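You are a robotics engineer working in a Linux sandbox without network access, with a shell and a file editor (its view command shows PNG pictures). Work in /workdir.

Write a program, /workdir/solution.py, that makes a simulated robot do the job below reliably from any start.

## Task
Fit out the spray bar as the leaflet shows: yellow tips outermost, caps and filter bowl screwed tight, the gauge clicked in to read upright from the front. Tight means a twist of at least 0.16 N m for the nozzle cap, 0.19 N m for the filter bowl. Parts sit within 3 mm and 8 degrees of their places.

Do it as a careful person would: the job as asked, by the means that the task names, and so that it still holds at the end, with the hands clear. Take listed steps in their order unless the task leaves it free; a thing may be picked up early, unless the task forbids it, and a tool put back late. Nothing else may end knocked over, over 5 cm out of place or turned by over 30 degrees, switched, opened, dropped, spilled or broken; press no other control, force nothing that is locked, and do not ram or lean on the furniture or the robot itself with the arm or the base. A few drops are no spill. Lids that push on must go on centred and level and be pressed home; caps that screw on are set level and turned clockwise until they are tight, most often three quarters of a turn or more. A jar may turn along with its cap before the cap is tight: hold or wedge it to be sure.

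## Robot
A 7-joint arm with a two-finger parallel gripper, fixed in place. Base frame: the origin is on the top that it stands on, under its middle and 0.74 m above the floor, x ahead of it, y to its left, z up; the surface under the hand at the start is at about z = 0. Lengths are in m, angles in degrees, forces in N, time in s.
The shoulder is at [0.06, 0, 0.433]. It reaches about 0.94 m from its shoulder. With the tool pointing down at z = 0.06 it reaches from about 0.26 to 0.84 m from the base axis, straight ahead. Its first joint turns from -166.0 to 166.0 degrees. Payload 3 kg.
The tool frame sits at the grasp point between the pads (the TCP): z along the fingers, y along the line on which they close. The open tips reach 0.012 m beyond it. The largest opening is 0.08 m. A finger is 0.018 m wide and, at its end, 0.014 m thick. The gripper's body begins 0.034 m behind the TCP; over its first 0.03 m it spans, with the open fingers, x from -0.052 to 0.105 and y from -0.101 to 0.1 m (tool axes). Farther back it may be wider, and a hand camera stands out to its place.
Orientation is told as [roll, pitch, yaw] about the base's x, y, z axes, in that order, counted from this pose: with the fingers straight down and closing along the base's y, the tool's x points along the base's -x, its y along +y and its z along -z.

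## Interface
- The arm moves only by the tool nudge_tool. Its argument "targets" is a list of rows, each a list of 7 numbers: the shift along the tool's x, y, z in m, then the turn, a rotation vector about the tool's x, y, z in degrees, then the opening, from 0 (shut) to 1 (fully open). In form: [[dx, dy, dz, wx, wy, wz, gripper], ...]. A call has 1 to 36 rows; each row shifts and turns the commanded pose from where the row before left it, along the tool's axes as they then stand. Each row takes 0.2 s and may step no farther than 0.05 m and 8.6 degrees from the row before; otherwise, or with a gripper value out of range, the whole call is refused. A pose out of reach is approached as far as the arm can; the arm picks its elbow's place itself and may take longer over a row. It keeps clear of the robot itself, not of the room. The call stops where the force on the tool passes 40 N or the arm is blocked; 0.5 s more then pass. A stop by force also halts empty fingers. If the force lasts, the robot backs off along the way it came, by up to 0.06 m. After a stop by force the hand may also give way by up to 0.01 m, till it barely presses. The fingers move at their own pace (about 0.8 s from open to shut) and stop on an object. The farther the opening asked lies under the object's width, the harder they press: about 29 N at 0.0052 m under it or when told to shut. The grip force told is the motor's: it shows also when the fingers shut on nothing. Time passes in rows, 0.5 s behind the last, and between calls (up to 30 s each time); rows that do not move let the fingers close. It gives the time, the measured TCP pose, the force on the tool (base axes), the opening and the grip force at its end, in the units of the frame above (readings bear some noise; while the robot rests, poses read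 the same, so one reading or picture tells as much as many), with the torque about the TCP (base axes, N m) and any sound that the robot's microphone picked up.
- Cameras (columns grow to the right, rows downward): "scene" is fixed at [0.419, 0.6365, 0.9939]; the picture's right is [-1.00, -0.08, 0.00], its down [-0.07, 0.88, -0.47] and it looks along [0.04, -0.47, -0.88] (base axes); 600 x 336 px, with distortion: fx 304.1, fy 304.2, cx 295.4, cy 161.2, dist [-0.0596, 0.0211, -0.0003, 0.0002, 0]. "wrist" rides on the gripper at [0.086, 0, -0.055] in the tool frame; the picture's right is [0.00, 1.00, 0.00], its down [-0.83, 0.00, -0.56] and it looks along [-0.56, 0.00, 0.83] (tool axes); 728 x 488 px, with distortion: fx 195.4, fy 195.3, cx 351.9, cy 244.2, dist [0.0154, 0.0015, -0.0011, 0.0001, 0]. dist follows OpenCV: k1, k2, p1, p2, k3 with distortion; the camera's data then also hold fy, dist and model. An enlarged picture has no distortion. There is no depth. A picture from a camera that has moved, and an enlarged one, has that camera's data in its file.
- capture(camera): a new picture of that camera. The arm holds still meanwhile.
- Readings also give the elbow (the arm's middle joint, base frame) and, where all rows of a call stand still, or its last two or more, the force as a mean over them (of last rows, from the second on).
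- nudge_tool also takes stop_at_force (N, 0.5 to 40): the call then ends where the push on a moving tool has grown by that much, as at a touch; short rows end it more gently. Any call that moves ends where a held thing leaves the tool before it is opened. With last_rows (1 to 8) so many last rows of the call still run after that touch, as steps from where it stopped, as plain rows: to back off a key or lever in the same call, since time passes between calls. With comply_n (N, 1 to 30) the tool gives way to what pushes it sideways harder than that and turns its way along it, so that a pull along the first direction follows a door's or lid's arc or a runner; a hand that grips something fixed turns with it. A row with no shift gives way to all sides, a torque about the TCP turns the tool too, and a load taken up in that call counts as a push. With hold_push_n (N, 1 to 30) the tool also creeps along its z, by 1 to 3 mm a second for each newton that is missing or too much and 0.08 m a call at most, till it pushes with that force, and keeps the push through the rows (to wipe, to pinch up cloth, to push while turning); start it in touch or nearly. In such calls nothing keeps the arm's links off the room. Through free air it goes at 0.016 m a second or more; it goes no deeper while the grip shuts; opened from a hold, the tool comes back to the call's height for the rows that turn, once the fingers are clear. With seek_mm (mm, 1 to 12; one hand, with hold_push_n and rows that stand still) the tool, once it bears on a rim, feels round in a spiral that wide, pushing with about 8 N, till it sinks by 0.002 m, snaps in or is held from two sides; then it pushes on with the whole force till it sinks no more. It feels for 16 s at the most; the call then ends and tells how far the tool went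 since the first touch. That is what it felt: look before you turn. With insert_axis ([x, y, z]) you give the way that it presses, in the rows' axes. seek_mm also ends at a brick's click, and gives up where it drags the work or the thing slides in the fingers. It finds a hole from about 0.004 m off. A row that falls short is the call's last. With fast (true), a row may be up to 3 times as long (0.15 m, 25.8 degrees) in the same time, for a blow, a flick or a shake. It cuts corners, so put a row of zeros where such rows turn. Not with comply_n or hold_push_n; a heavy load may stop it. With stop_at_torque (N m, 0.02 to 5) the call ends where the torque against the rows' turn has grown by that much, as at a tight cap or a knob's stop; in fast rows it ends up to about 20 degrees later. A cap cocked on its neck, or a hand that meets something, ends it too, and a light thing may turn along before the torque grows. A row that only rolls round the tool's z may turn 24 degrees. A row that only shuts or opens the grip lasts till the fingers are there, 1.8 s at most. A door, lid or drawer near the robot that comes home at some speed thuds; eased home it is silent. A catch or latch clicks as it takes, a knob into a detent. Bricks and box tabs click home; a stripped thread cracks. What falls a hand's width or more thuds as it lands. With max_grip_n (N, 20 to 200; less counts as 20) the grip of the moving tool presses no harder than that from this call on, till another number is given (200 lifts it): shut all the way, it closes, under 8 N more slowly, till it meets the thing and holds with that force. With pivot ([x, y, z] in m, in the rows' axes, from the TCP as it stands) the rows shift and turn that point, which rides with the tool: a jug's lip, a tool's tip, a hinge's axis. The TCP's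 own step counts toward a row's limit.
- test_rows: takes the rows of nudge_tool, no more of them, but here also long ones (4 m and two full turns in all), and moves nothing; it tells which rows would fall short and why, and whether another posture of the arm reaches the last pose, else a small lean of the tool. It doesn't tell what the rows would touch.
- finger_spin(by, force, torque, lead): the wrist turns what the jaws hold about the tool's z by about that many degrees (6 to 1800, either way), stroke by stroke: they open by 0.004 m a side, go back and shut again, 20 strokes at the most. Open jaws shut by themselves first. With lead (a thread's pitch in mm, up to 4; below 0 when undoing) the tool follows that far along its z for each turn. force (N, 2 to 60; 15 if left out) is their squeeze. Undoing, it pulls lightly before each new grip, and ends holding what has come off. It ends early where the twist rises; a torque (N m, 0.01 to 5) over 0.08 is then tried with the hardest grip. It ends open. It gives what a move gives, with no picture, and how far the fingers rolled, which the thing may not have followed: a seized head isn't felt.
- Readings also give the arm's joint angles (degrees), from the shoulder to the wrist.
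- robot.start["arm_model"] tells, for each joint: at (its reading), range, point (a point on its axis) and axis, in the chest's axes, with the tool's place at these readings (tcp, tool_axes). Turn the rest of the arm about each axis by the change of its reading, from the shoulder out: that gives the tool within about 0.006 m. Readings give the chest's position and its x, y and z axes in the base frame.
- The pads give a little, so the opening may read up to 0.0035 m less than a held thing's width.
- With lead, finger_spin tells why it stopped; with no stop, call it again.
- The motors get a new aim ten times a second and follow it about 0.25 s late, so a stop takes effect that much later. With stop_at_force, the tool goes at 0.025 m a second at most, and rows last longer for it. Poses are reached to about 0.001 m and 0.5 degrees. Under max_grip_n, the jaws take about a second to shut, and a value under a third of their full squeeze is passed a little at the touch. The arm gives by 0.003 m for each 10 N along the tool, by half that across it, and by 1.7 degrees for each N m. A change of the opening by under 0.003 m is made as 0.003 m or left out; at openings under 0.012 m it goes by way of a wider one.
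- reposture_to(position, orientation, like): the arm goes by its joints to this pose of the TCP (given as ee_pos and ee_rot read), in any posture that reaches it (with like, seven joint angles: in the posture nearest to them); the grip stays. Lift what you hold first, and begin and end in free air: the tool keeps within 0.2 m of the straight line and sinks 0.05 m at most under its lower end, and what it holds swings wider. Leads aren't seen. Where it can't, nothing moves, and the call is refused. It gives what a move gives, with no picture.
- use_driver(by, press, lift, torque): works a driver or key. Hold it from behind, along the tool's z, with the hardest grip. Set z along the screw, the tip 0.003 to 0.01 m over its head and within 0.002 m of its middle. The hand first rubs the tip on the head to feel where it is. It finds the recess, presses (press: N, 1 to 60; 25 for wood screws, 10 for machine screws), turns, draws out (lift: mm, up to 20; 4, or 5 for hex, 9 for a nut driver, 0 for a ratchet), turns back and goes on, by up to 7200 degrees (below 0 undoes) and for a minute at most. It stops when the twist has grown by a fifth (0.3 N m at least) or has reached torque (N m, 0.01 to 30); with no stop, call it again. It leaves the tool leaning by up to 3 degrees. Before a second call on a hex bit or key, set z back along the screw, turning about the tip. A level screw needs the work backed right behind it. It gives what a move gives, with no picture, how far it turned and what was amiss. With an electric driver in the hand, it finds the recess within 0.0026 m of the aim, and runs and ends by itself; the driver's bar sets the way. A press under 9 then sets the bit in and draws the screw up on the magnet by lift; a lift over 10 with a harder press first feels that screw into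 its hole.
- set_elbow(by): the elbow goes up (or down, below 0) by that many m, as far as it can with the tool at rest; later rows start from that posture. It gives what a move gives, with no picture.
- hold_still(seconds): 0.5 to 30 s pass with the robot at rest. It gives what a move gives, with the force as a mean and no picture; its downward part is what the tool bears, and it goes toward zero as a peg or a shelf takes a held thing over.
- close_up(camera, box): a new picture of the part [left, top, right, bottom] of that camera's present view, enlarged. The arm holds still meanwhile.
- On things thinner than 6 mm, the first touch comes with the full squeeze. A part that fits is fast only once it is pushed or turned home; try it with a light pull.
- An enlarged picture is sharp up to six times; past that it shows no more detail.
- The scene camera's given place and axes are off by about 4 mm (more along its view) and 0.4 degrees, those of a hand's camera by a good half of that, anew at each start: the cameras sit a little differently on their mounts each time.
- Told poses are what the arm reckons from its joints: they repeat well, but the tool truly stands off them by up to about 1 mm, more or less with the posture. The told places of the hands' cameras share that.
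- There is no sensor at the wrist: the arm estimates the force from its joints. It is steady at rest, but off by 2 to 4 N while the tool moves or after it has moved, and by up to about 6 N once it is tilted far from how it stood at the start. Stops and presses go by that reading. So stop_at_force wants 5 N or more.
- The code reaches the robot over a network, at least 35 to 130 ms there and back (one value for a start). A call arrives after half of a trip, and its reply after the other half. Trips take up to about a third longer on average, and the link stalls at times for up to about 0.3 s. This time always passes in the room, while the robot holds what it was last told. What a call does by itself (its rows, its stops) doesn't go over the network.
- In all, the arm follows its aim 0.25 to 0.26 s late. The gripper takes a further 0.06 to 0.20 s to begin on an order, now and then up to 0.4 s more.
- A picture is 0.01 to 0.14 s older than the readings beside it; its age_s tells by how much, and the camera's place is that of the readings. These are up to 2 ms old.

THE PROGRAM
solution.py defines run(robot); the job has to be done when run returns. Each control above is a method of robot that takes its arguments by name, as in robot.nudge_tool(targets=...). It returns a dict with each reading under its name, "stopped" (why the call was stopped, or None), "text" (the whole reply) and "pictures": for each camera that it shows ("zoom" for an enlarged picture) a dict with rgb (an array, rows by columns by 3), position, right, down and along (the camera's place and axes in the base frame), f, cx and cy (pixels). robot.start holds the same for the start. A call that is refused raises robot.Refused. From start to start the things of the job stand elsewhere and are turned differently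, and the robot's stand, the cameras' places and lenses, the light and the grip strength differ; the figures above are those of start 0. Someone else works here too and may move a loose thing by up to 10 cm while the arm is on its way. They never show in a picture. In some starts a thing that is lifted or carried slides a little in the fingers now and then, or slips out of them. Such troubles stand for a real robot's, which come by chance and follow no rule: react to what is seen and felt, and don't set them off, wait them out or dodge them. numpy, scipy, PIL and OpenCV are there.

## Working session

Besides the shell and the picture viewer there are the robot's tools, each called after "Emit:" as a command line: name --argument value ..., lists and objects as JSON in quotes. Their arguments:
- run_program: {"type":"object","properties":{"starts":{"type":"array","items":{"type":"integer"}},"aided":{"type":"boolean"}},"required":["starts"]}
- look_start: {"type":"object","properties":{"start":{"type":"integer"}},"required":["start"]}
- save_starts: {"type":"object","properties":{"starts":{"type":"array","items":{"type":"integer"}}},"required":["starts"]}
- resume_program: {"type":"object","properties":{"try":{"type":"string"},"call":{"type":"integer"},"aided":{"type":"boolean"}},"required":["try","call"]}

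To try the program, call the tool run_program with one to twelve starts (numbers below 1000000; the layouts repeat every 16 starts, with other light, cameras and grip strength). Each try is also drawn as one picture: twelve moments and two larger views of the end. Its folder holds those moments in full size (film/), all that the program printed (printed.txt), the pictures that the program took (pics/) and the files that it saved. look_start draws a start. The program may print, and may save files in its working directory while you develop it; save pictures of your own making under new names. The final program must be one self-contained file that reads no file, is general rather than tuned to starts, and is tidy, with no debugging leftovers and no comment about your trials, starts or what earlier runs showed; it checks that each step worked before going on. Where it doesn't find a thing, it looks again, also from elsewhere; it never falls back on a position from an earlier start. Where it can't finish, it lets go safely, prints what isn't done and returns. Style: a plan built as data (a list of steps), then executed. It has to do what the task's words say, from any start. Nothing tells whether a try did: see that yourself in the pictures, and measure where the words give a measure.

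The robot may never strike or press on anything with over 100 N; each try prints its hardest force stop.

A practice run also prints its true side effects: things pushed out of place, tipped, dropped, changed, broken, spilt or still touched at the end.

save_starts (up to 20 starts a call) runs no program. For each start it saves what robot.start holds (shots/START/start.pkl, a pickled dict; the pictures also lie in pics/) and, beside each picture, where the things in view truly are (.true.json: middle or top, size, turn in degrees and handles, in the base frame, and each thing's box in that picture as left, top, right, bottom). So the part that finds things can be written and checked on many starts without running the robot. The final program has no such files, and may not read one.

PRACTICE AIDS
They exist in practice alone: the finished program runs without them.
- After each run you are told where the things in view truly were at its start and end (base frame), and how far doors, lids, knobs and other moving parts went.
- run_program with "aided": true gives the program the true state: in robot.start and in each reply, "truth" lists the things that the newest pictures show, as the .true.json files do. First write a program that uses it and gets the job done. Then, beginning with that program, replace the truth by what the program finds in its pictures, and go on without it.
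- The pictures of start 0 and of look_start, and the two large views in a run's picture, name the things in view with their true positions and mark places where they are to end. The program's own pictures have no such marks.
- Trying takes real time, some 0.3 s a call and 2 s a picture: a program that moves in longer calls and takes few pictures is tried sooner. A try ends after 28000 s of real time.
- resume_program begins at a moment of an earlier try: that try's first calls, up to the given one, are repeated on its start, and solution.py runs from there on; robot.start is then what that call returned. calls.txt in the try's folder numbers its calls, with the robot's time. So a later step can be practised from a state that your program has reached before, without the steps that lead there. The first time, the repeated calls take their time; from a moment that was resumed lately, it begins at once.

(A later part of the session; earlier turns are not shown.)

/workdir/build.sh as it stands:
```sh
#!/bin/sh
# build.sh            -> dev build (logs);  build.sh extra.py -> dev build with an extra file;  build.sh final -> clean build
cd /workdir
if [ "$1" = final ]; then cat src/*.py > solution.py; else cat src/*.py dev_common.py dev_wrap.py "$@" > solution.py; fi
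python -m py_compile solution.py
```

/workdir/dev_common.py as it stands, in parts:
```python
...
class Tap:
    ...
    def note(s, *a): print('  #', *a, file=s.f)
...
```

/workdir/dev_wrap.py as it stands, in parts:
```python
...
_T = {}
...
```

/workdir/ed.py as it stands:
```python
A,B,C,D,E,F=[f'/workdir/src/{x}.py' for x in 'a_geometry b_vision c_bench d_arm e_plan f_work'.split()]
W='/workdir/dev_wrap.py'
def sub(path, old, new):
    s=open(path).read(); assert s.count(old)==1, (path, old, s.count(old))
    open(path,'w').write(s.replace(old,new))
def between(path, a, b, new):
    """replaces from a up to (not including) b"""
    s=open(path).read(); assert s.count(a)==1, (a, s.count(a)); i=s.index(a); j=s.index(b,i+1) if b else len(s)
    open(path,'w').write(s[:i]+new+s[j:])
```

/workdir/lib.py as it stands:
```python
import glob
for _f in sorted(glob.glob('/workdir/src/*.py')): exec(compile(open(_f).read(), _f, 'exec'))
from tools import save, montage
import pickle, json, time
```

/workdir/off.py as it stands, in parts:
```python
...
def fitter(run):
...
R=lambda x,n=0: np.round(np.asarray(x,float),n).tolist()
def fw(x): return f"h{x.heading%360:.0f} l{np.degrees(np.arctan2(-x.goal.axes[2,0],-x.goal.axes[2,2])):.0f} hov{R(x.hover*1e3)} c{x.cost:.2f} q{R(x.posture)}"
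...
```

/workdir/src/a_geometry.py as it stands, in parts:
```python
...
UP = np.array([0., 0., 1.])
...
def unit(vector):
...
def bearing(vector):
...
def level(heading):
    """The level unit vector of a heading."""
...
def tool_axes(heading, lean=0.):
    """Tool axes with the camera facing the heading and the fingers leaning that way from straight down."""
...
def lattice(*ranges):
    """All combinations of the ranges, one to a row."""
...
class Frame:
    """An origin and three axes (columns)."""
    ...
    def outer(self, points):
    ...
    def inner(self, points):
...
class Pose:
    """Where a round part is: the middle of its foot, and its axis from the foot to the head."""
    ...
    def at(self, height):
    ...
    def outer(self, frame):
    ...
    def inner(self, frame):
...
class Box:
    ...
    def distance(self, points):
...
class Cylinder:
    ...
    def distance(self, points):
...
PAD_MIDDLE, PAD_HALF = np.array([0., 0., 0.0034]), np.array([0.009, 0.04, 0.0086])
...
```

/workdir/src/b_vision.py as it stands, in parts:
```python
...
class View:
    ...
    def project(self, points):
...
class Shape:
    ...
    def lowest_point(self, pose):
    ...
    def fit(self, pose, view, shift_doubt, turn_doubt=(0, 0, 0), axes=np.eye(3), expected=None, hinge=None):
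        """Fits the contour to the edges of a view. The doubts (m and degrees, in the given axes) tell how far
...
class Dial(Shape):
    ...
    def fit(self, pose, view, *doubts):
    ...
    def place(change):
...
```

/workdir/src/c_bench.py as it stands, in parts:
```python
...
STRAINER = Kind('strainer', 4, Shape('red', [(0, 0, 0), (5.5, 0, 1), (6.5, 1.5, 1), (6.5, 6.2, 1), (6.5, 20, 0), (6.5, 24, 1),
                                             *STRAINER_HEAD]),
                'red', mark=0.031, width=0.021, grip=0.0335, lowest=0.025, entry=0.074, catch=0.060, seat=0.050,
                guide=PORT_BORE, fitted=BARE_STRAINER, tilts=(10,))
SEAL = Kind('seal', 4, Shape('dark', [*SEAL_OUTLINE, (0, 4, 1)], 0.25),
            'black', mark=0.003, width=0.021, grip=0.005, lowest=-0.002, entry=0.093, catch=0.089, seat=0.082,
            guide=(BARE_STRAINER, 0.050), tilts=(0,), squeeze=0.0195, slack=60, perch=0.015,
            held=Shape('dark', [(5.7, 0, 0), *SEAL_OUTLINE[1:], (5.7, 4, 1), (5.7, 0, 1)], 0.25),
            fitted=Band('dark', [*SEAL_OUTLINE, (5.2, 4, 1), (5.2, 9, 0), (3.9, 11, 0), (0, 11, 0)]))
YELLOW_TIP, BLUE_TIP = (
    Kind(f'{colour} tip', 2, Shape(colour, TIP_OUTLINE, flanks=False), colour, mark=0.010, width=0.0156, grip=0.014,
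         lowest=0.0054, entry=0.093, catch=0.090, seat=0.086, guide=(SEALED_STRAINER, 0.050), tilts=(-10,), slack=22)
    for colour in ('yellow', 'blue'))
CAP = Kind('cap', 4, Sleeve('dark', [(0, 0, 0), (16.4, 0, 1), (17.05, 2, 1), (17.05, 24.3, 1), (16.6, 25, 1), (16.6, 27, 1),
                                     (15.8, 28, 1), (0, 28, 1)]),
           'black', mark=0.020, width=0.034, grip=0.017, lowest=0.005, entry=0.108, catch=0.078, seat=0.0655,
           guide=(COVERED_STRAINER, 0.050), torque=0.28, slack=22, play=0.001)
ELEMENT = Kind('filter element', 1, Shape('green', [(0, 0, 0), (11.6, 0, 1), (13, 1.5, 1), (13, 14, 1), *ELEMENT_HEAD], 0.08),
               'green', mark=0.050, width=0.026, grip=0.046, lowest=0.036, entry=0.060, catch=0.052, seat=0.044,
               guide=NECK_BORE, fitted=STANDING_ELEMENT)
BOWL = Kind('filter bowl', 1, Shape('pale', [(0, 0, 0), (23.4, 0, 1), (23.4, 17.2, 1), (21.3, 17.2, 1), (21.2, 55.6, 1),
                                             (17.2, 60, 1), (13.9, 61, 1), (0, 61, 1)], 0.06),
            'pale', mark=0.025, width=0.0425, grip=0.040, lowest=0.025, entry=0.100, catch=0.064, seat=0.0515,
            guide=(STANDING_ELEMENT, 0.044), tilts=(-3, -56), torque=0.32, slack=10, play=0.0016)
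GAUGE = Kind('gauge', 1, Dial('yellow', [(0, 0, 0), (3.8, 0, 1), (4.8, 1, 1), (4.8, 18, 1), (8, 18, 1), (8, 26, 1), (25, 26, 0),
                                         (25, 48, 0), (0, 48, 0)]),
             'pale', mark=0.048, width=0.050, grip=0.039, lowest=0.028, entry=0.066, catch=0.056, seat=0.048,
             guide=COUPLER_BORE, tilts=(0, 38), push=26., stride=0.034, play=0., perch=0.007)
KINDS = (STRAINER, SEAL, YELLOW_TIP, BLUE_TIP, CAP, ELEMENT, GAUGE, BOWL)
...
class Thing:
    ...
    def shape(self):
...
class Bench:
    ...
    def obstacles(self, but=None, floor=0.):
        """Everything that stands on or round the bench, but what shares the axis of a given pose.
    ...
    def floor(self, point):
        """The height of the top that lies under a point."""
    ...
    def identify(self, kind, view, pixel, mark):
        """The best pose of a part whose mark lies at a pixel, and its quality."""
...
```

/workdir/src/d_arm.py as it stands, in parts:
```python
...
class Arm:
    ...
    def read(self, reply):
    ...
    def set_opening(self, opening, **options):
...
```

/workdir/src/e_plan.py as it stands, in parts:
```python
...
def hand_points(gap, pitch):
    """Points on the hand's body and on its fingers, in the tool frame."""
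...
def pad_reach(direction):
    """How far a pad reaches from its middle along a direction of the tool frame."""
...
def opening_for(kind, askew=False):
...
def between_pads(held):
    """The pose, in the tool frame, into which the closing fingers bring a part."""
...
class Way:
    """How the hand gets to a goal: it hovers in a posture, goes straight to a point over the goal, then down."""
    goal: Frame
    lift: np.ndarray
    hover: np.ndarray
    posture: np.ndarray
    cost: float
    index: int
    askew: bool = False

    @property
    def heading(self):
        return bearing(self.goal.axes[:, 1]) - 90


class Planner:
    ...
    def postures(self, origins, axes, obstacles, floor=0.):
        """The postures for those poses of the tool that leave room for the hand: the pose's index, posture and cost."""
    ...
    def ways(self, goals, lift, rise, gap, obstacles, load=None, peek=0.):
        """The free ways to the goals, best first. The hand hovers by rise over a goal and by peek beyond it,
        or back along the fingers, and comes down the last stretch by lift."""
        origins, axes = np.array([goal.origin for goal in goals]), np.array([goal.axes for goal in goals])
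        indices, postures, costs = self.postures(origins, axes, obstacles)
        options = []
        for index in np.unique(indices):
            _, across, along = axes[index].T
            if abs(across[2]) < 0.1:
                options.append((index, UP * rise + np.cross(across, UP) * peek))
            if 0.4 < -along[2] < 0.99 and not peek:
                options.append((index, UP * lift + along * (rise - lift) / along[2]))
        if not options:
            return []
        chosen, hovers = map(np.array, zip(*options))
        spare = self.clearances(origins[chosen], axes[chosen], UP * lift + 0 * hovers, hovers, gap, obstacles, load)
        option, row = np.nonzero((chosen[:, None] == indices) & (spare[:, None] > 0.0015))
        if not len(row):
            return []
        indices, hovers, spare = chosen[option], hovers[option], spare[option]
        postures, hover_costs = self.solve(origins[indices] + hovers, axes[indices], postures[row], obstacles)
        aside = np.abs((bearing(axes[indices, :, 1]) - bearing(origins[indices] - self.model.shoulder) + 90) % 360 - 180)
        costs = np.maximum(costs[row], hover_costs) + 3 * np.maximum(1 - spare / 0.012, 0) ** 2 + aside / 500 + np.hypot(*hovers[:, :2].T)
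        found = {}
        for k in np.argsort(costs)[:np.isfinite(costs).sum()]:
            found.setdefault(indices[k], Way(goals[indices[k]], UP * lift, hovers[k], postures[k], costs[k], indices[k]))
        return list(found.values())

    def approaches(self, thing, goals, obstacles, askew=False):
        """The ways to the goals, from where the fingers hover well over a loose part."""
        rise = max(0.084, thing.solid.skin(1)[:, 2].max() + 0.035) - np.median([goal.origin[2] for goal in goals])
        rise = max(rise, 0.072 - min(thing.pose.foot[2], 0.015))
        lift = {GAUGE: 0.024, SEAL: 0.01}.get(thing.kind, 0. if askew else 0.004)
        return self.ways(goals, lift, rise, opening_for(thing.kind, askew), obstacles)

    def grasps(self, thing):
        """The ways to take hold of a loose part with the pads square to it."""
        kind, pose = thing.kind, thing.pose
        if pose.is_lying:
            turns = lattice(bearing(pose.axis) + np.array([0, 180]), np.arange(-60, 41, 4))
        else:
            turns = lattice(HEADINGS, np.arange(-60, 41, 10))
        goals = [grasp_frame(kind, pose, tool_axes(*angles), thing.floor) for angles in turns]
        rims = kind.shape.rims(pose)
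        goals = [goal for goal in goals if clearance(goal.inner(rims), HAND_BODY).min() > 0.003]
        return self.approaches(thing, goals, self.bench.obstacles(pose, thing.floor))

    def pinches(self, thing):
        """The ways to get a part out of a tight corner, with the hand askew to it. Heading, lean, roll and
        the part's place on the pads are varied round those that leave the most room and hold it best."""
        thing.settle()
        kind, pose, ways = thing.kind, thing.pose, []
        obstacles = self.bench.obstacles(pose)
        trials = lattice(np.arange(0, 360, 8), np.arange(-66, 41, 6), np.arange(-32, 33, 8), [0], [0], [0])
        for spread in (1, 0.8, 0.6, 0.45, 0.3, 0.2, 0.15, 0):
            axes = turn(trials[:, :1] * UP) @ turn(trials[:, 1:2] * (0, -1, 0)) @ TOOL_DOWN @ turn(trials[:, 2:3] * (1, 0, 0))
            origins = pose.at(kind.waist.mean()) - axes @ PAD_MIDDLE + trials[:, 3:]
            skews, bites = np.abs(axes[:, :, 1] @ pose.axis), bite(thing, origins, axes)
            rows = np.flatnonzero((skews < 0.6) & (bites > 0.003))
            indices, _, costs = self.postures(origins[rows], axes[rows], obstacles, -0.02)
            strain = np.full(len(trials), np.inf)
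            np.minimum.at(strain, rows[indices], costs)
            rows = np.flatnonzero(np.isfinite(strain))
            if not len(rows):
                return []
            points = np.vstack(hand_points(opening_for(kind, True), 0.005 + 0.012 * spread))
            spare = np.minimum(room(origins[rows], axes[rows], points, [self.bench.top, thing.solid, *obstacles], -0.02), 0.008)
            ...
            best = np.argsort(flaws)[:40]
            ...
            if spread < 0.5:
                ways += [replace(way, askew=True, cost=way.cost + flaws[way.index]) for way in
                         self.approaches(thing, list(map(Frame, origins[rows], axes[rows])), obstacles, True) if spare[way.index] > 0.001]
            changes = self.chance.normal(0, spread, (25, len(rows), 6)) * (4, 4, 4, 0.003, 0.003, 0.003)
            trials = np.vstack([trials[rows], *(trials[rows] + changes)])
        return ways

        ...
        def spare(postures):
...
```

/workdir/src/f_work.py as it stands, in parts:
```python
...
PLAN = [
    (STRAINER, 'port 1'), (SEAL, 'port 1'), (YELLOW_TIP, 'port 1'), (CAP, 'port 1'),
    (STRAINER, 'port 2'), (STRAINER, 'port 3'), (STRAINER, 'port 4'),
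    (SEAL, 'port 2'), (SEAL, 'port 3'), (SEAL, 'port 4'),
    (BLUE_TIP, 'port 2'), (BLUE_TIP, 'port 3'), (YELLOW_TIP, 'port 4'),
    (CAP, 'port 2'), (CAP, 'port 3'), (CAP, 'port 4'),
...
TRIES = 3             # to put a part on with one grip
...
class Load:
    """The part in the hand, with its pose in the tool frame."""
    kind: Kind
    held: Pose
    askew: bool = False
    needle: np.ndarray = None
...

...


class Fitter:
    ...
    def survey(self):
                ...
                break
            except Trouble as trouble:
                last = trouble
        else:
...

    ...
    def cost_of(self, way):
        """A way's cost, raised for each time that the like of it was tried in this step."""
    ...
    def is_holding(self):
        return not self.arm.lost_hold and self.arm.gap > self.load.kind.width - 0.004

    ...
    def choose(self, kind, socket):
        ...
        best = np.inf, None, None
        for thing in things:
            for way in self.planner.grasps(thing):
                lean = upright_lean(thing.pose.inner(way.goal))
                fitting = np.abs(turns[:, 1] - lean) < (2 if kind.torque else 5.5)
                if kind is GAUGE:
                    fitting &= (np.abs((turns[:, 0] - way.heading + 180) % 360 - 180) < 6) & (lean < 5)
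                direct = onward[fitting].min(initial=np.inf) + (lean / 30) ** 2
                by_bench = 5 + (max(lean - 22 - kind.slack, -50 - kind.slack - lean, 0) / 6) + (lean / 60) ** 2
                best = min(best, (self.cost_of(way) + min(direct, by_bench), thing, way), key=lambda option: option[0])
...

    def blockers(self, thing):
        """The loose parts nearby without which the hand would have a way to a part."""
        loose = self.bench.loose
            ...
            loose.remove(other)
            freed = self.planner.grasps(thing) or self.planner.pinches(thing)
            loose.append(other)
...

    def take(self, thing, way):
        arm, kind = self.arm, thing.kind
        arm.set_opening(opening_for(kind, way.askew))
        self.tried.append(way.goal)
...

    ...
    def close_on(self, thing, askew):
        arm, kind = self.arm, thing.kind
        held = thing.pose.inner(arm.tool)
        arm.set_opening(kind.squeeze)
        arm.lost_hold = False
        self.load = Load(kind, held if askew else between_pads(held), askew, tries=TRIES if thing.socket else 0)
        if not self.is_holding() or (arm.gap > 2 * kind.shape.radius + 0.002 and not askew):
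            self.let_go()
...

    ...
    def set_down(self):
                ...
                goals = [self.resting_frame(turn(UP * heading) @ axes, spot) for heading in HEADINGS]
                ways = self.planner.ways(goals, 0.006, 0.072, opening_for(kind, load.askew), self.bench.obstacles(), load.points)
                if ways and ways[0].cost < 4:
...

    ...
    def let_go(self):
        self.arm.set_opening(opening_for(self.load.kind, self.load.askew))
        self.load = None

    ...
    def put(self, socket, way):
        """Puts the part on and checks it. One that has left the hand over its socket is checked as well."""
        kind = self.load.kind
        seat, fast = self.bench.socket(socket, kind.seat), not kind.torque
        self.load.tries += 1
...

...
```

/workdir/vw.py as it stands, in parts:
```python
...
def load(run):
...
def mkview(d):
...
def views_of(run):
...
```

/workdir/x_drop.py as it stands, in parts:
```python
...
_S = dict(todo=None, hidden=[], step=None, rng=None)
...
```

View /workdir/runs/048_start146/leaf.png

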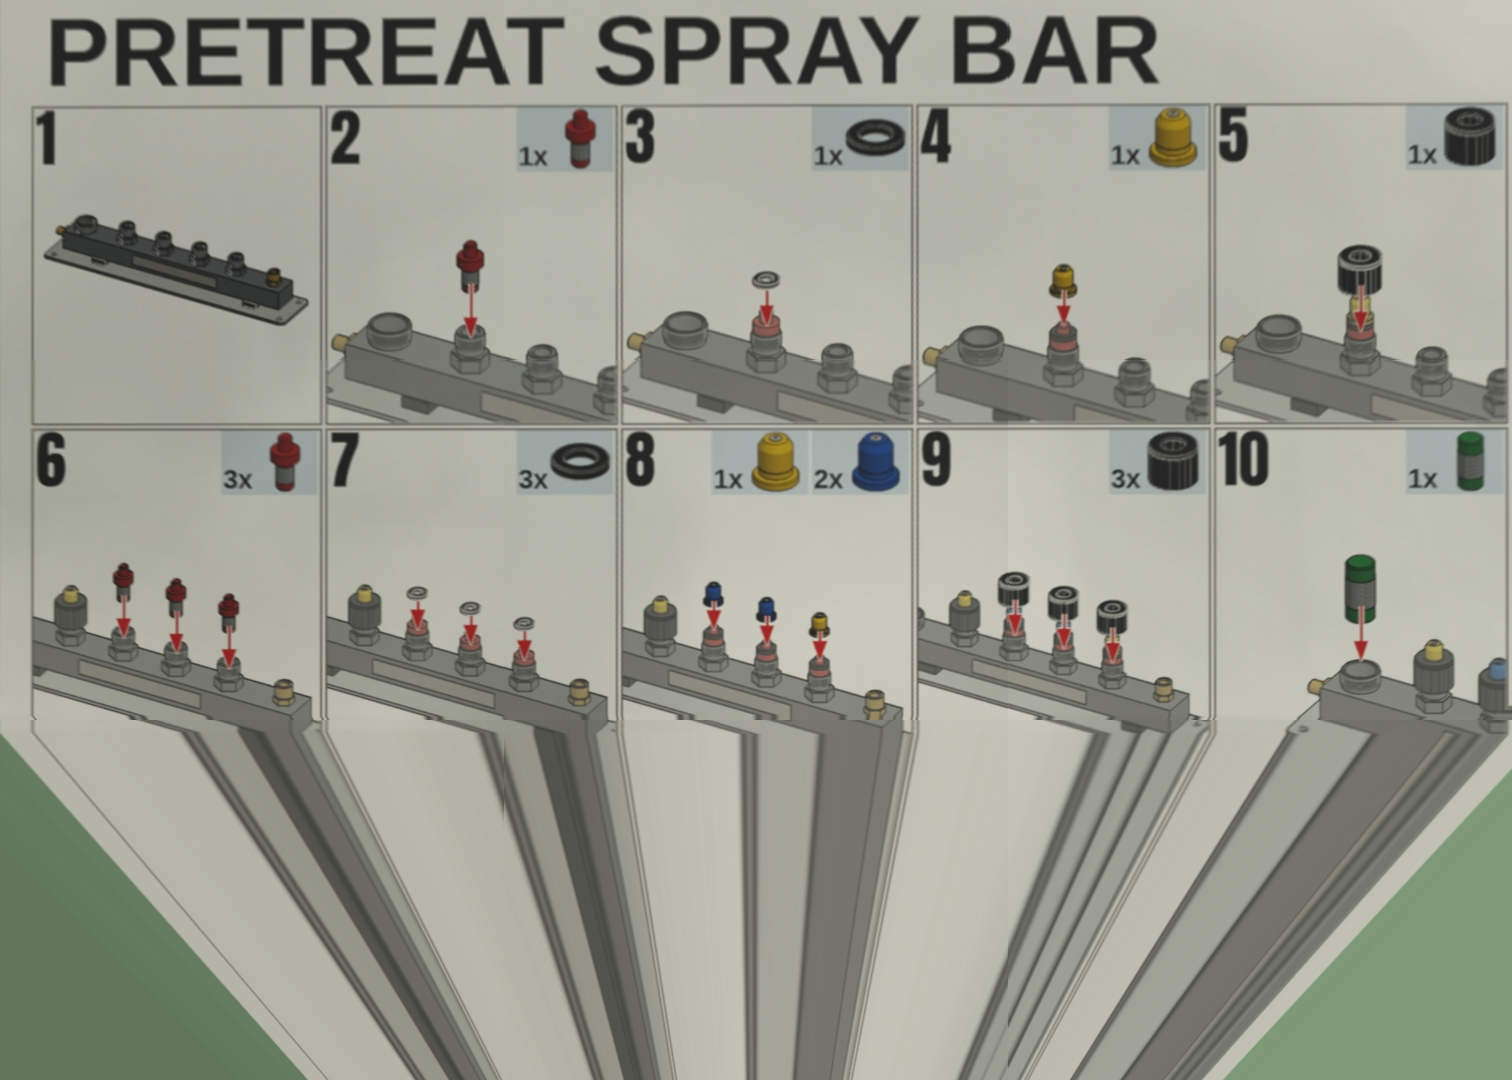

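View /workdir/runs/047_start130/film.png

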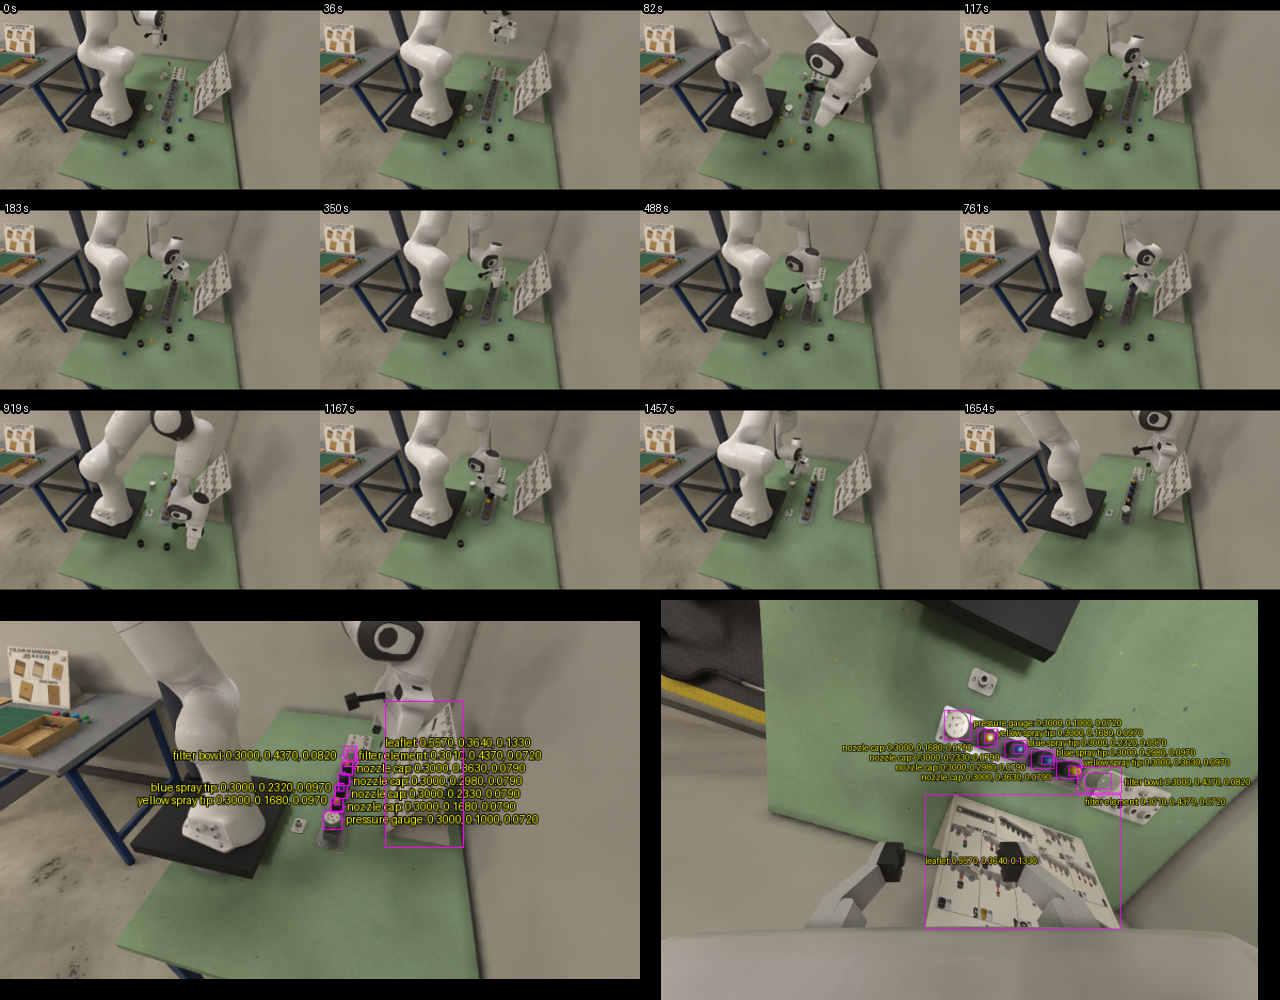

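```bash
cd /workdir && cat > e1.py <<'EOF'
from ed import *
sub(E,'''    """How the hand gets to a goal: it hovers in a posture, goes straight to a point over the goal, then down."""
    goal: Frame
    lift: np.ndarray
    hover: np.ndarray
    posture: np.ndarray
''','''    """How the hand gets to a goal: it hovers in a posture, goes straight to a point over the goal, then down.
    An askew grip only serves to carry a part to a better place."""
    goal: Frame
    lift: np.ndarray
    hover: np.ndarray
    posture: np.ndarray
    opening: float
''')
sub(E,"Way(goals[indices[k]], UP * lift, hovers[k], postures[k], costs[k], indices[k])","Way(goals[indices[k]], UP * lift, hovers[k], postures[k], gap, costs[k], indices[k])")
sub(E,'''    def approaches(self, thing, goals, obstacles, askew=False):''','''    def approaches(self, thing, goals, obstacles, gap, askew=False):''')
sub(E,'''        return self.ways(goals, lift, rise, opening_for(thing.kind, askew), obstacles)''','''        return [replace(way, askew=askew) for way in self.ways(goals, lift, rise, gap, obstacles)]''')
sub(E,'''        return self.approaches(thing, goals, self.bench.obstacles(pose, thing.floor))
''','''        return self.approaches(thing, goals, self.bench.obstacles(pose, thing.floor), opening_for(kind))

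    def end_grips(self, thing):
        """The ways to take a lying part by its two ends, for when it has rolled against something."""
        pose, length, goals = thing.pose, thing.kind.shape.height, []
        if abs(pose.axis[2]) > 0.25 or thing.kind in (SEAL, GAUGE):
            return []
        for heading, lean, aside in lattice(bearing(pose.axis) + np.array([-90, 90]), np.arange(-60, 41, 5), [0, -0.004, 0.004]):
            axes, middle = tool_axes(heading, lean), pose.at(length / 2) + level(heading) * aside
            middle[2] = max(middle[2], thing.floor + 0.0015 + pad_reach(axes[2]))
            goals.append(Frame(middle - axes @ PAD_MIDDLE, axes))
        return self.approaches(thing, goals, self.bench.obstacles(pose, thing.floor), length + 0.014, askew=True)
''')
sub(E,'''        obstacles = self.bench.obstacles(pose)
        trials =''','''        obstacles, gap = self.bench.obstacles(pose), opening_for(kind, askew=True)
        trials =''')
sub(E,"hand_points(opening_for(kind, True), 0.005","hand_points(gap, 0.005")
sub(E,'''                ways += [replace(way, askew=True, cost=way.cost + flaws[way.index]) for way in
                         self.approaches(thing, list(map(Frame, origins[rows], axes[rows])), obstacles, True) if spare[way.index] > 0.001]
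''','''                found = self.approaches(thing, list(map(Frame, origins[rows], axes[rows])), obstacles, gap, askew=True)
                ways += [replace(way, cost=way.cost + flaws[way.index]) for way in found if spare[way.index] > 0.001]
''')
sub(F,'''    """The part in the hand, with its pose in the tool frame."""
    kind: Kind
    held: Pose
''','''    """The part in the hand, with its pose in the tool frame and the opening that frees it."""
    kind: Kind
    held: Pose
    opening: float
''')
sub(F,'''        return not self.arm.lost_hold and self.arm.gap > self.load.kind.width - 0.004''','''        kind = self.load.kind
        return not self.arm.lost_hold and self.arm.gap > min(kind.width, kind.shape.height) - 0.004''')
sub(F,'''        for thing in things:
            ways = self.planner.pinches(thing)
            if ways:
                return thing, min(ways, key=self.cost_of)
        for thing in things:
            for blocker in self.blockers(thing):
                ways = self.planner.grasps(blocker) or self.planner.pinches(blocker)
''','''        for thing in things:
            ways = self.rescues(thing)
            if ways:
                return thing, min(ways, key=self.cost_of)
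        for thing in things:
            for blocker in self.blockers(thing):
                ways = self.planner.grasps(blocker) or self.rescues(blocker)
''')
sub(F,'''    def blockers(self, thing):
        """The loose parts''','''    def rescues(self, thing):
        """The ways to a part that the pads cannot take squarely."""
        ways = self.planner.end_grips(thing)
        return [way for way in ways if self.cost_of(way) < 4] or self.planner.pinches(thing) or ways

    def blockers(self, thing):
        """The loose parts''')
sub(F,"freed = self.planner.grasps(thing) or self.planner.pinches(thing)","freed = self.planner.grasps(thing) or self.rescues(thing)")
sub(F,"arm.set_opening(opening_for(kind, way.askew))","arm.set_opening(way.opening)")
sub(F,'''        held = thing.pose.inner(arm.tool)
        arm.set_opening(kind.squeeze)
        arm.lost_hold = False
        self.load = Load(kind, held if askew else between_pads(held), askew, tries=TRIES if thing.socket else 0)
''','''        held = thing.pose.inner(arm.tool)
        self.load = Load(kind, held if askew else between_pads(held), arm.opening, askew, tries=TRIES if thing.socket else 0)
        arm.set_opening(kind.squeeze)
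        arm.lost_hold = False
''')
sub(F,"0.006, 0.072, opening_for(kind, load.askew), self","0.006, 0.072, load.opening, self")
sub(F,"self.arm.set_opening(opening_for(self.load.kind, self.load.askew))","self.arm.set_opening(self.load.opening)")
sub(F,'''    except Trouble as trouble:
        reason = trouble''','''    except (Trouble, robot.Refused) as trouble:
        reason = trouble''')
EOF
python e1.py && cat > t1.py <<'E'
from off import *
import re
def case(run,kind,foot,axis,keep=None):
    f=fitter(run); b=f.bench
    p=Pose(np.array(foot)*1e-3,unit(np.array(axis,float)))
    t=Thing(kind,p,floor=b.floor(np.r_[p.at(kind.shape.height/2)[:2],kind.shape.lowest_point(p)+.008]))
    if keep: b.loose=[x for x in b.loose if keep(x)]
    b.loose.append(t); t0=time.time()
    w=f.planner.end_grips(t)
    print(run,kind.name,'bar',R(b.bar.inner(p.at(kind.shape.height/2))*1e3),'floor',t.floor,len(w),[fw(x)[:32] for x in w[:3]],round(time.time()-t0,1))
for run,name,x,y in (('runs/045_start117','strainer',.418,.042),('runs/045_start117','blue tip',.363,-.296),('runs/046_start123','strainer',.367,.031),('runs/045_start117','strainer',.567,-.058)):
    K={k.name:k for k in KINDS}[name]; found=[]
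    for l in open(run+'/log.txt'):
        for m in re.finditer(name+r'\(?P\[([^\]]*)\]ax\[([^\]]*)\]',l):
            a,c=(np.array(eval(g)) for g in m.groups())
            if np.hypot(*(a[:2]*1e-3+c[:2]*K.shape.height/2-(x,y)))<.015: found.append((a,c))
    if found: case(run,K,*found[-1],keep=lambda t:np.linalg.norm(t.pose.foot[:2]-(x,y))>.02)
    else: print('none',run,name)
E
python t1.py
```

```text
runs/045_start117 strainer bar [112.0, -34.0, 13.0] floor 0.004 0 [] 0.0
runs/045_start117 blue tip bar [390.0, 166.0, 8.0] floor 0.0 0 [] 0.1
runs/046_start123 strainer bar [207.0, -63.0, 9.0] floor 0.0 10 ['h142 l-5 hov[0.0, 0.0, 68.0] c1.', 'h322 l10 hov[0.0, 0.0, 68.0] c2.', 'h322 l5 hov[0.0, 0.0, 68.0] c2.0'] 0.3
runs/045_start117 strainer bar [78.0, 142.0, 10.0] floor 0.0 0 [] 0.0
```

```bash
cd /workdir && cat >> t1.py <<'E'
print('---- why')
def why(run,kind,foot,axis,x,y):
    f=fitter(run); b=f.bench
    p=Pose(np.array(foot)*1e-3,unit(np.array(axis,float)))
    t=Thing(kind,p,floor=b.floor(np.r_[p.at(kind.shape.height/2)[:2],kind.shape.lowest_point(p)+.008]))
    b.loose=[q for q in b.loose if np.linalg.norm(q.pose.foot[:2]-(x,y))>.02]
    obs=b.obstacles(p,t.floor); L=kind.shape.height; res=[]
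    body,fing=hand_points(L+.014,.006)
    for h,lean,aside in lattice(bearing(p.axis)+np.array([-90,90]),np.arange(-60,41,5),[0,-.004,.004]):
        axes,m=tool_axes(h,lean),p.at(L/2)+level(h)*aside
        m[2]=max(m[2],t.floor+.0015+pad_reach(axes[2])); fr=Frame(m-axes@PAD_MIDDLE,axes)
        P=fr.outer(np.vstack([body,fing])); d=[o.distance(P).min() for o in obs]; k=int(np.argmin(d)); o=obs[k]
        i,q,c=f.planner.postures(fr.origin[None],axes[None],obs,-.02)
        res.append((round(d[k]*1e3,1),round(h),lean,aside,type(o).__name__,R(b.bar.inner(o.pose.foot if hasattr(o,'pose') else o.frame.outer((o.low+o.high)/2))*1e3),R(np.vstack([body,fing])[o.distance(P).argmin()]*1e3),len(i)))
    print(kind.name,'axis in bar',R(p.axis@b.bar.axes,2))
    for r in sorted(res,reverse=True)[:3]: print('  ',*r)
for run,name,x,y in (('runs/045_start117','strainer',.418,.042),('runs/045_start117','blue tip',.363,-.296),('runs/045_start117','strainer',.567,-.058)):
    K={k.name:k for k in KINDS}[name]; found=[]
    for l in open(run+'/log.txt'):
        for m in re.finditer(name+r'\(?P\[([^\]]*)\]ax\[([^\]]*)\]',l):
            a,c=(np.array(eval(g)) for g in m.groups())
            if np.hypot(*(a[:2]*1e-3+c[:2]*K.shape.height/2-(x,y)))<.015: found.append((a,c))
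    why(run,K,*found[-1],x,y)
E
python t1.py | sed -n '/why/,$p'
```

```text
---- why
strainer axis in bar [0.96, -0.18, 0.21]
   -6.3 -235 0.0 0.004 Cylinder [145.0, -83.0, -0.0] [-21.0, 42.0, -34.0] 5
   -6.9 -235 -5.0 0.0 Box [166.0, -1.0, 22.0] [11.0, -56.0, -18.0] 5
   -7.3 -55 5.0 0.0 Cylinder [140.0, -0.0, 0.0] [-41.0, -16.0, -45.0] 5
blue tip axis in bar [-0.93, 0.31, -0.18]
   -3.5 117 -45.0 0.004 Box [224.0, 249.0, 133.0] [9.0, -32.0, 12.0] 1
   -4.1 117 -40.0 0.004 Box [224.0, 249.0, 133.0] [9.0, -32.0, 12.0] 1
   -4.1 -63 40.0 -0.004 Box [224.0, 249.0, 133.0] [-9.0, 32.0, 12.0] 0
strainer axis in bar [0.71, 0.69, 0.17]
   -5.4 -1 40.0 0.0 Box [224.0, 249.0, 133.0] [-3.0, -34.0, 12.0] 1
   -5.4 -1 35.0 0.0 Box [224.0, 249.0, 133.0] [-21.0, -89.0, -34.0] 2
   -5.4 -1 35.0 -0.004 Box [224.0, 249.0, 133.0] [0.0, -40.0, 12.0] 2
```

```bash
cd /workdir && cat > e1.py <<'EOF'
from ed import *
between(E,'''        for heading, lean, aside in lattice(bearing(pose.axis) + np.array([-90, 90])''','''
    def pinches(''','''        headings = bearing(pose.axis) + lattice([-90, 90], np.arange(-21, 22, 7)).sum(1)
        for heading, lean, aside in lattice(headings, np.arange(-60, 41, 5), [0, -0.005, 0.005]):
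            axes, middle = tool_axes(heading, lean), pose.at(length / 2) + level(heading) * aside
            middle[2] = max(middle[2], thing.floor + 0.0015 + pad_reach(axes[2]))
            goals.append(Frame(middle - axes @ PAD_MIDDLE, axes))
        return self.approaches(thing, goals, [thing.solid, *self.bench.obstacles(pose, thing.floor)], length + 0.014, askew=True)
''')
EOF
python e1.py; sed -i "s/<.015: found.append((a,c))\n    if found: case/XX/" t1.py; python - <<'E'
s=open('/workdir/t1.py').read().split("print('---- why')")[0]
s=s.replace("keep=lambda t:np.linalg.norm(t.pose.foot[:2]-(x,y))>.02","keep=lambda t:np.linalg.norm(t.pose.foot[:2]-(x,y))>RAD")
for rad in (.02,.12):
    print(rad); exec(s.replace('RAD',str(rad)))
E
```

```text
0.02
runs/045_start117 strainer bar [112.0, -34.0, 13.0] floor 0.004 0 [] 0.1
runs/045_start117 blue tip bar [390.0, 166.0, 8.0] floor 0.0 10 ['h318 l10 hov[0.0, 0.0, 68.0] c1.', 'h318 l20 hov[0.0, 0.0, 68.0] c2.', 'h318 l15 hov[0.0, 0.0, 68.0] c2.'] 0.5
runs/046_start123 strainer bar [207.0, -63.0, 9.0] floor 0.0 33 ['h322 l5 hov[0.0, 0.0, 68.0] c1.8', 'h142 l-5 hov[0.0, 0.0, 68.0] c1.', 'h322 l10 hov[0.0, 0.0, 68.0] c2.'] 1.0
runs/045_start117 strainer bar [78.0, 142.0, 10.0] floor 0.0 2 ['h158 l-35 hov[0.0, 0.0, 68.0] c3', 'h158 l-40 hov[0.0, 0.0, 68.0] c3'] 0.2
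0.12
runs/045_start117 strainer bar [112.0, -34.0, 13.0] floor 0.004 30 ['h132 l-10 hov[0.0, 0.0, 64.0] c1', 'h139 l-10 hov[0.0, 0.0, 64.0] c1', 'h132 l-15 hov[0.0, 0.0, 64.0] c2'] 0.7
runs/045_start117 blue tip bar [390.0, 166.0, 8.0] floor 0.0 10 ['h318 l10 hov[0.0, 0.0, 68.0] c1.', 'h318 l20 hov[0.0, 0.0, 68.0] c2.', 'h318 l15 hov[0.0, 0.0, 68.0] c2.'] 0.4
runs/046_start123 strainer bar [207.0, -63.0, 9.0] floor 0.0 231 ['h315 l5 hov[0.0, 0.0, 68.0] c1.5', 'h308 l5 hov[0.0, 0.0, 68.0] c1.6', 'h135 l-5 hov[0.0, 0.0, 68.0] c1.'] 3.4
runs/045_start117 strainer bar [78.0, 142.0, 10.0] floor 0.0 3 ['h158 l-35 hov[0.0, 0.0, 68.0] c3', 'h158 l-40 hov[0.0, 0.0, 68.0] c3', 'h158 l-45 hov[0.0, 0.0, 68.0] c4'] 0.2
```

```bash
cd /workdir && cat > t1.py <<'E'
from off import *
from vw import *
run='runs/046_start118'; f=fitter(run); b=f.bench; b.handled={CAP}
V=views_of(run); p=np.array([.368,-.267,.021])
for c in (361,378,394,408,416,422,451,458):
    v=mkview(V[c]); px=v.project(p+UP*.004); t0=time.time()
    a=b.identify(CAP,v,px,CAP.mark); t1=time.time()
    r=CAP.shape.fit(a[0],v,(.004,.004,.005),(20,20,20)); r=CAP.shape.fit(r[0],v,(.004,.004,.005),(20,20,20))
    CAP.tilts=(0,55); 
    a2=b.identify(CAP,v,px,CAP.mark); CAP.tilts=(0,)
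    print(c,R(a[0].axis,2),round(a[1],2),'| free',R(r[0].axis,2),R((r[0].at(.014)-p)*1e3),round(r[1],2),'| tilt',R(a2[0].axis,2),R((a2[0].at(.014)-p)*1e3),round(a2[1],2),round(t1-t0,1))
L=V[361]['truth']; L=L.get('things',[]) if isinstance(L,dict) else L
print([(t['centre'],t.get('tilt')) for t in L if 'cap' in t['name'] and t.get('tilt')])
E
python t1.py
```

```text
361 [-0.0, 0.0, 1.0] 0.52 | free [0.03, 0.01, 1.0] [4.0, -2.0, -17.0] 0.48 | tilt [-0.57, 0.2, 0.8] [-1.0, 2.0, -0.0] 0.57 0.3
378 [-0.0, 0.0, 1.0] 0.33 | free [-0.09, 0.09, 0.99] [0.0, -1.0, -7.0] 0.32 | tilt [-0.52, 0.3, 0.8] [-1.0, 0.0, -0.0] 0.69 0.3
394 [-0.96, -0.26, -0.11] 0.49 | free [-0.95, -0.27, -0.15] [-3.0, -2.0, -4.0] 0.56 | tilt [-0.51, 0.31, 0.8] [-1.0, 0.0, -0.0] 0.68 0.2
408 [-0.98, -0.2, 0.0] 0.32 | free [-0.98, -0.21, -0.02] [-1.0, -2.0, -8.0] 0.38 | tilt [-0.54, 0.28, 0.79] [-1.0, 1.0, 0.0] 0.63 0.3
416 [-0.0, 0.0, 1.0] 0.41 | free [-0.21, 0.08, 0.97] [-6.0, 4.0, 12.0] 0.75 | tilt [-0.51, 0.32, 0.8] [-1.0, 1.0, -1.0] 0.71 0.3
422 [-0.0, -0.0, 1.0] 0.5 | free [-0.1, -0.04, 0.99] [3.0, -2.0, -8.0] 0.77 | tilt [-0.5, 0.29, 0.82] [-1.0, 0.0, 0.0] 0.87 0.3
451 [-0.05, 1.0, -0.06] 0.53 | free [-0.05, 1.0, -0.07] [1.0, 3.0, -3.0] 0.61 | tilt [-0.51, 0.34, 0.79] [-1.0, 1.0, -1.0] 0.84 0.3
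458 [0.04, -1.0, 0.02] 0.54 | free [0.04, -1.0, 0.02] [2.0, 3.0, -4.0] 0.6 | tilt [-0.5, 0.34, 0.79] [-1.0, 1.0, -1.0] 0.84 0.3
[([0.368, -0.267, 0.021], 144)]
```

```bash
cd /workdir && cat > x_end.py <<'E'
PLAN[:] = [(k, 'port 1') for k in (STRAINER, SEAL, YELLOW_TIP, CAP)] + [(STRAINER, 'port 3'), (ELEMENT, 'neck'), (BOWL, 'neck')]
DROPS = (STRAINER, YELLOW_TIP, CAP, ELEMENT)
_gr0, _cl0 = Planner.grasps, Fitter.close_on
def _grx(p, thing):
    if thing.pose.is_lying and _S.get('ended') != _S['step'] and p.end_grips(thing): return []
    return _gr0(p, thing)
def _clx(f, thing, askew):
    _cl0(f, thing, askew)
    if askew: _S['ended'] = _S['step']; _T['tap'].note('!! TROUBLE in ENDGRIP', thing.kind.name, round(f.arm.gap * 1e3))
Planner.grasps, Fitter.close_on = _grx, _clx
E
./build.sh x_drop.py x_end.py
```

```text
(no output)
```

Emit:
run_program --starts '[123,117,124,126]' --aided true

```text
start 123: the program ran to its end; ended at 2454 s after 2027 calls; force stops 0; side effects: sb cap0 is still touched; picture: runs/049_start123/film.png
truly, at the start (base frame, m): nozzle strainer middle [0.756, 0.093, 0.022], turned -15.0 degrees; nozzle seal middle [0.722, 0.321, 0.017], turned -135.0 degrees; yellow spray tip middle [0.189, -0.066, 0.011], turned -116.0 degrees; nozzle strainer middle [0.85, 0.276, 0.022], turned 82.0 degrees; nozzle seal middle [0.69, 0.289, 0.017], turned -135.0 degrees; blue spray tip middle [0.237, -0.312, 0.011], turned -126.0 degrees; nozzle strainer middle [0.42, 0.363, 0.022], turned -125.0 degrees; nozzle seal middle [0.659, 0.257, 0.017], turned -135.0 degrees; blue spray tip middle [0.242, -0.078, 0.011], turned -117.0 degrees; nozzle strainer middle [0.311, 0.069, 0.022], turned 27.0 degrees; nozzle seal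 middle [0.627, 0.225, 0.017], turned -135.0 degrees; yellow spray tip middle [0.148, -0.261, 0.011], turned -132.0 degrees; filter element middle [0.499, -0.107, 0.028], turned 117.0 degrees; nozzle cap middle [0.304, -0.176, 0.014], turned -160.0 degrees; nozzle cap middle [0.158, -0.141, 0.014], turned -105.0 degrees; nozzle cap middle [0.276, -0.246, 0.014], turned -132.0 degrees
truly, at the end (base frame, m): nozzle strainer middle [0.682, 0.107, 0.01], turned -157.0 degrees; nozzle seal middle [0.722, 0.321, 0.017], turned -135.0 degrees; yellow spray tip middle [0.189, -0.066, 0.011], turned -116.0 degrees; nozzle strainer middle [0.87, 0.272, 0.01], turned 59.0 degrees; nozzle seal middle [0.69, 0.289, 0.017], turned -135.0 degrees; blue spray tip middle [0.237, -0.312, 0.011], turned -126.0 degrees; nozzle strainer middle [0.407, 0.375, 0.01], turned -132.0 degrees; nozzle seal middle [0.659, 0.257, 0.017], turned -135.0 degrees; blue spray tip middle [0.242, -0.078, 0.011], turned -117.0 degrees; nozzle strainer middle [0.505, 0.08, 0.072], turned -166.0 degrees; yellow spray tip middle [0.505, 0.08, 0.097], turned -140.0 degrees; filter element middle [0.5, -0.106, 0.028], turned 116.0 degrees; nozzle cap middle [0.41, -0.08, 0.356], turned -14.0 degrees; nozzle cap middle [0.158, -0.141, 0.014], turned -105.0 degrees; nozzle cap middle [0.276, -0.246, 0.014], turned -132.0 degrees; nozzle cap middle [0.347, -0.328, 0.014], turned -139.0 degrees
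FAILED cap port 1 no cap was found
FAILED strainer port 3 the hand met something on its way to the strainer
FAILED filter element neck the hand met something on its way to the filter element

start 117: the program ran to its end; ended at 982 s after 565 calls; force stops 0; side effects: none; picture: runs/049_start117/film.png
truly, at the start (base frame, m): nozzle strainer middle [0.468, 0.178, 0.022], turned 28.0 degrees; nozzle seal middle [0.687, 0.285, 0.017], turned -135.0 degrees; yellow spray tip middle [0.169, -0.242, 0.011], turned 84.0 degrees; nozzle strainer middle [0.766, 0.133, 0.022], turned -17.0 degrees; nozzle seal middle [0.655, 0.253, 0.017], turned -135.0 degrees; blue spray tip middle [0.229, -0.336, 0.011], turned 62.0 degrees; nozzle strainer middle [0.637, 0.081, 0.022], turned -52.0 degrees; nozzle seal middle [0.623, 0.222, 0.017], turned -135.0 degrees; blue spray tip middle [0.384, -0.179, 0.011], turned -23.0 degrees; nozzle strainer middle [0.478, -0.075, 0.022], turned 14.0 degrees; nozzle seal middle [0.591, 0.19, 0.017], turned -135.0 degrees; yellow spray tip middle [0.17, -0.133, 0.011], turned -97.0 degrees; filter element middle [0.538, 0.232, 0.028], turned -57.0 degrees; nozzle cap middle [0.133, -0.187, 0.014], turned -137.0 degrees; nozzle cap middle [0.238, -0.238, 0.014], turned -134.0 degrees; nozzle cap middle [0.302, -0.276, 0.014], turned -140.0 degrees
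truly, at the end (base frame, m): nozzle strainer middle [0.376, -0.048, 0.072], turned -23.0 degrees; yellow spray tip middle [0.469, 0.044, 0.097], turned 158.0 degrees; nozzle strainer middle [0.766, 0.133, 0.022], turned -17.0 degrees; nozzle seal middle [0.655, 0.253, 0.017], turned -135.0 degrees; blue spray tip middle [0.229, -0.336, 0.011], turned 62.0 degrees; nozzle strainer middle [0.637, 0.081, 0.022], turned -52.0 degrees; nozzle seal middle [0.623, 0.222, 0.017], turned -135.0 degrees; blue spray tip middle [0.384, -0.179, 0.011], turned -23.0 degrees; yellow spray tip middle [0.17, -0.133, 0.011], turned -97.0 degrees; filter element middle [0.52, 0.096, 0.072], turned -69.0 degrees; nozzle cap middle [0.133, -0.187, 0.014], turned -137.0 degrees; nozzle cap middle [0.238, -0.238, 0.014], turned -134.0 degrees; nozzle cap middle [0.469, 0.045, 0.079], turned 138.0 degrees; nozzle cap middle [0.309, -0.398, 0.014], turned -147.0 degrees; filter bowl middle [0.521, 0.097, 0.082], turned 64.0 degrees; pressure gauge middle [0.223, -0.046, 0.031], turned -135.0 degrees

start 124: the program ran to its end; ended at 2007 s after 1832 calls; force stops 0; side effects: sb cap0 is still touched; picture: runs/049_start124/film.png
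truly, at the start (base frame, m): nozzle strainer middle [0.623, 0.408, 0.022], turned -72.0 degrees; nozzle seal middle [0.687, 0.286, 0.017], turned -135.0 degrees; yellow spray tip middle [0.144, -0.162, 0.011], turned -147.0 degrees; nozzle strainer middle [0.685, 0.0, 0.022], turned 96.0 degrees; nozzle seal middle [0.655, 0.254, 0.017], turned -135.0 degrees; nozzle strainer middle [0.776, 0.056, 0.022], turned -20.0 degrees; nozzle seal middle [0.623, 0.222, 0.017], turned -135.0 degrees; blue spray tip middle [0.17, -0.198, 0.011], turned -157.0 degrees; nozzle strainer middle [0.676, 0.097, 0.022], turned 13.0 degrees; nozzle seal middle [0.591, 0.19, 0.017], turned -135.0 degrees; filter element middle [0.364, 0.136, 0.028], turned 27.0 degrees; nozzle cap middle [0.316, -0.215, 0.014], turned -153.0 degrees; nozzle cap middle [0.225, -0.25, 0.014], turned -74.0 degrees; nozzle cap middle [0.261, -0.3, 0.014], turned -25.0 degrees; nozzle cap middle [0.331, -0.371, 0.014], turned -133.0 degrees; filter bowl middle [0.284, 0.085, 0.023], turned -115.0 degrees
truly, at the end (base frame, m): nozzle strainer middle [0.623, 0.407, 0.022], turned -63.0 degrees; nozzle seal middle [0.687, 0.286, 0.017], turned -135.0 degrees; yellow spray tip middle [0.469, 0.045, 0.097], turned -42.0 degrees; nozzle strainer middle [0.663, -0.002, 0.01], turned 111.0 degrees; nozzle strainer middle [0.764, 0.042, 0.01], turned -29.0 degrees; blue spray tip middle [0.17, -0.198, 0.011], turned -157.0 degrees; filter element middle [0.364, 0.132, 0.028], turned 27.0 degrees; nozzle cap middle [0.399, 0.123, 0.355], turned -76.0 degrees; nozzle cap middle [0.225, -0.25, 0.014], turned -74.0 degrees; nozzle cap middle [0.261, -0.3, 0.014], turned -25.0 degrees; nozzle cap middle [0.331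, -0.371, 0.014], turned -133.0 degrees; filter bowl middle [0.284, 0.085, 0.023], turned -115.0 degrees; pressure gauge middle [0.223, -0.046, 0.031], turned -135.0 degrees
FAILED cap port 1 no cap was found
FAILED strainer port 3 the hand met something on its way to the strainer
FAILED filter element neck the hand met something on its way to the filter element

start 126: the program ran to its end; ended at 1272 s after 756 calls; force stops 0; side effects: none; picture: runs/049_start126/film.png
truly, at the start (base frame, m): nozzle strainer middle [0.447, 0.313, 0.022], turned 92.0 degrees; nozzle seal middle [0.758, 0.356, 0.017], turned -135.0 degrees; yellow spray tip middle [0.264, -0.058, 0.011], turned -138.0 degrees; nozzle strainer middle [0.527, 0.312, 0.022], turned -104.0 degrees; nozzle seal middle [0.726, 0.324, 0.017], turned -135.0 degrees; blue spray tip middle [0.162, -0.223, 0.011], turned -170.0 degrees; nozzle strainer middle [0.741, 0.117, 0.022], turned -102.0 degrees; nozzle seal middle [0.694, 0.293, 0.017], turned -135.0 degrees; blue spray tip middle [0.322, -0.026, 0.011], turned -133.0 degrees; nozzle strainer middle [0.581, 0.021, 0.022], turned -49.0 degrees; nozzle seal middle [0.662, 0.261, 0.017], turned -135.0 degrees; yellow spray tip middle [0.222, -0.142, 0.011], turned -111.0 degrees; filter element middle [0.371, 0.032, 0.028], turned 93.0 degrees; nozzle cap middle [0.402, -0.177, 0.014], turned -104.0 degrees; nozzle cap middle [0.235, -0.222, 0.014], turned -157.0 degrees; nozzle cap middle [0.4, -0.275, 0.014], turned -120.0 degrees
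truly, at the end (base frame, m): nozzle strainer middle [0.448, 0.024, 0.072], turned 36.0 degrees; nozzle seal middle [0.758, 0.356, 0.017], turned -135.0 degrees; yellow spray tip middle [0.201, -0.01, 0.011], turned -137.0 degrees; nozzle strainer middle [0.527, 0.312, 0.022], turned -104.0 degrees; nozzle seal middle [0.726, 0.324, 0.017], turned -135.0 degrees; blue spray tip middle [0.162, -0.223, 0.011], turned -170.0 degrees; nozzle strainer middle [0.741, 0.117, 0.022], turned -102.0 degrees; nozzle seal middle [0.694, 0.293, 0.017], turned -135.0 degrees; blue spray tip middle [0.322, -0.026, 0.011], turned -133.0 degrees; yellow spray tip middle [0.54, 0.116, 0.097], turned -132.0 degrees; filter element middle [0.592, 0.168, 0.072], turned -156.0 degrees; nozzle cap middle [0.539, 0.115, 0.08], turned -145.0 degrees; nozzle cap middle [0.235, -0.222, 0.014], turned -157.0 degrees; nozzle cap middle [0.4, -0.275, 0.014], turned -120.0 degrees; nozzle cap middle [0.319, -0.166, 0.014], turned -112.0 degrees; filter bowl middle [0.592, 0.168, 0.082], turned 176.0 degrees
```

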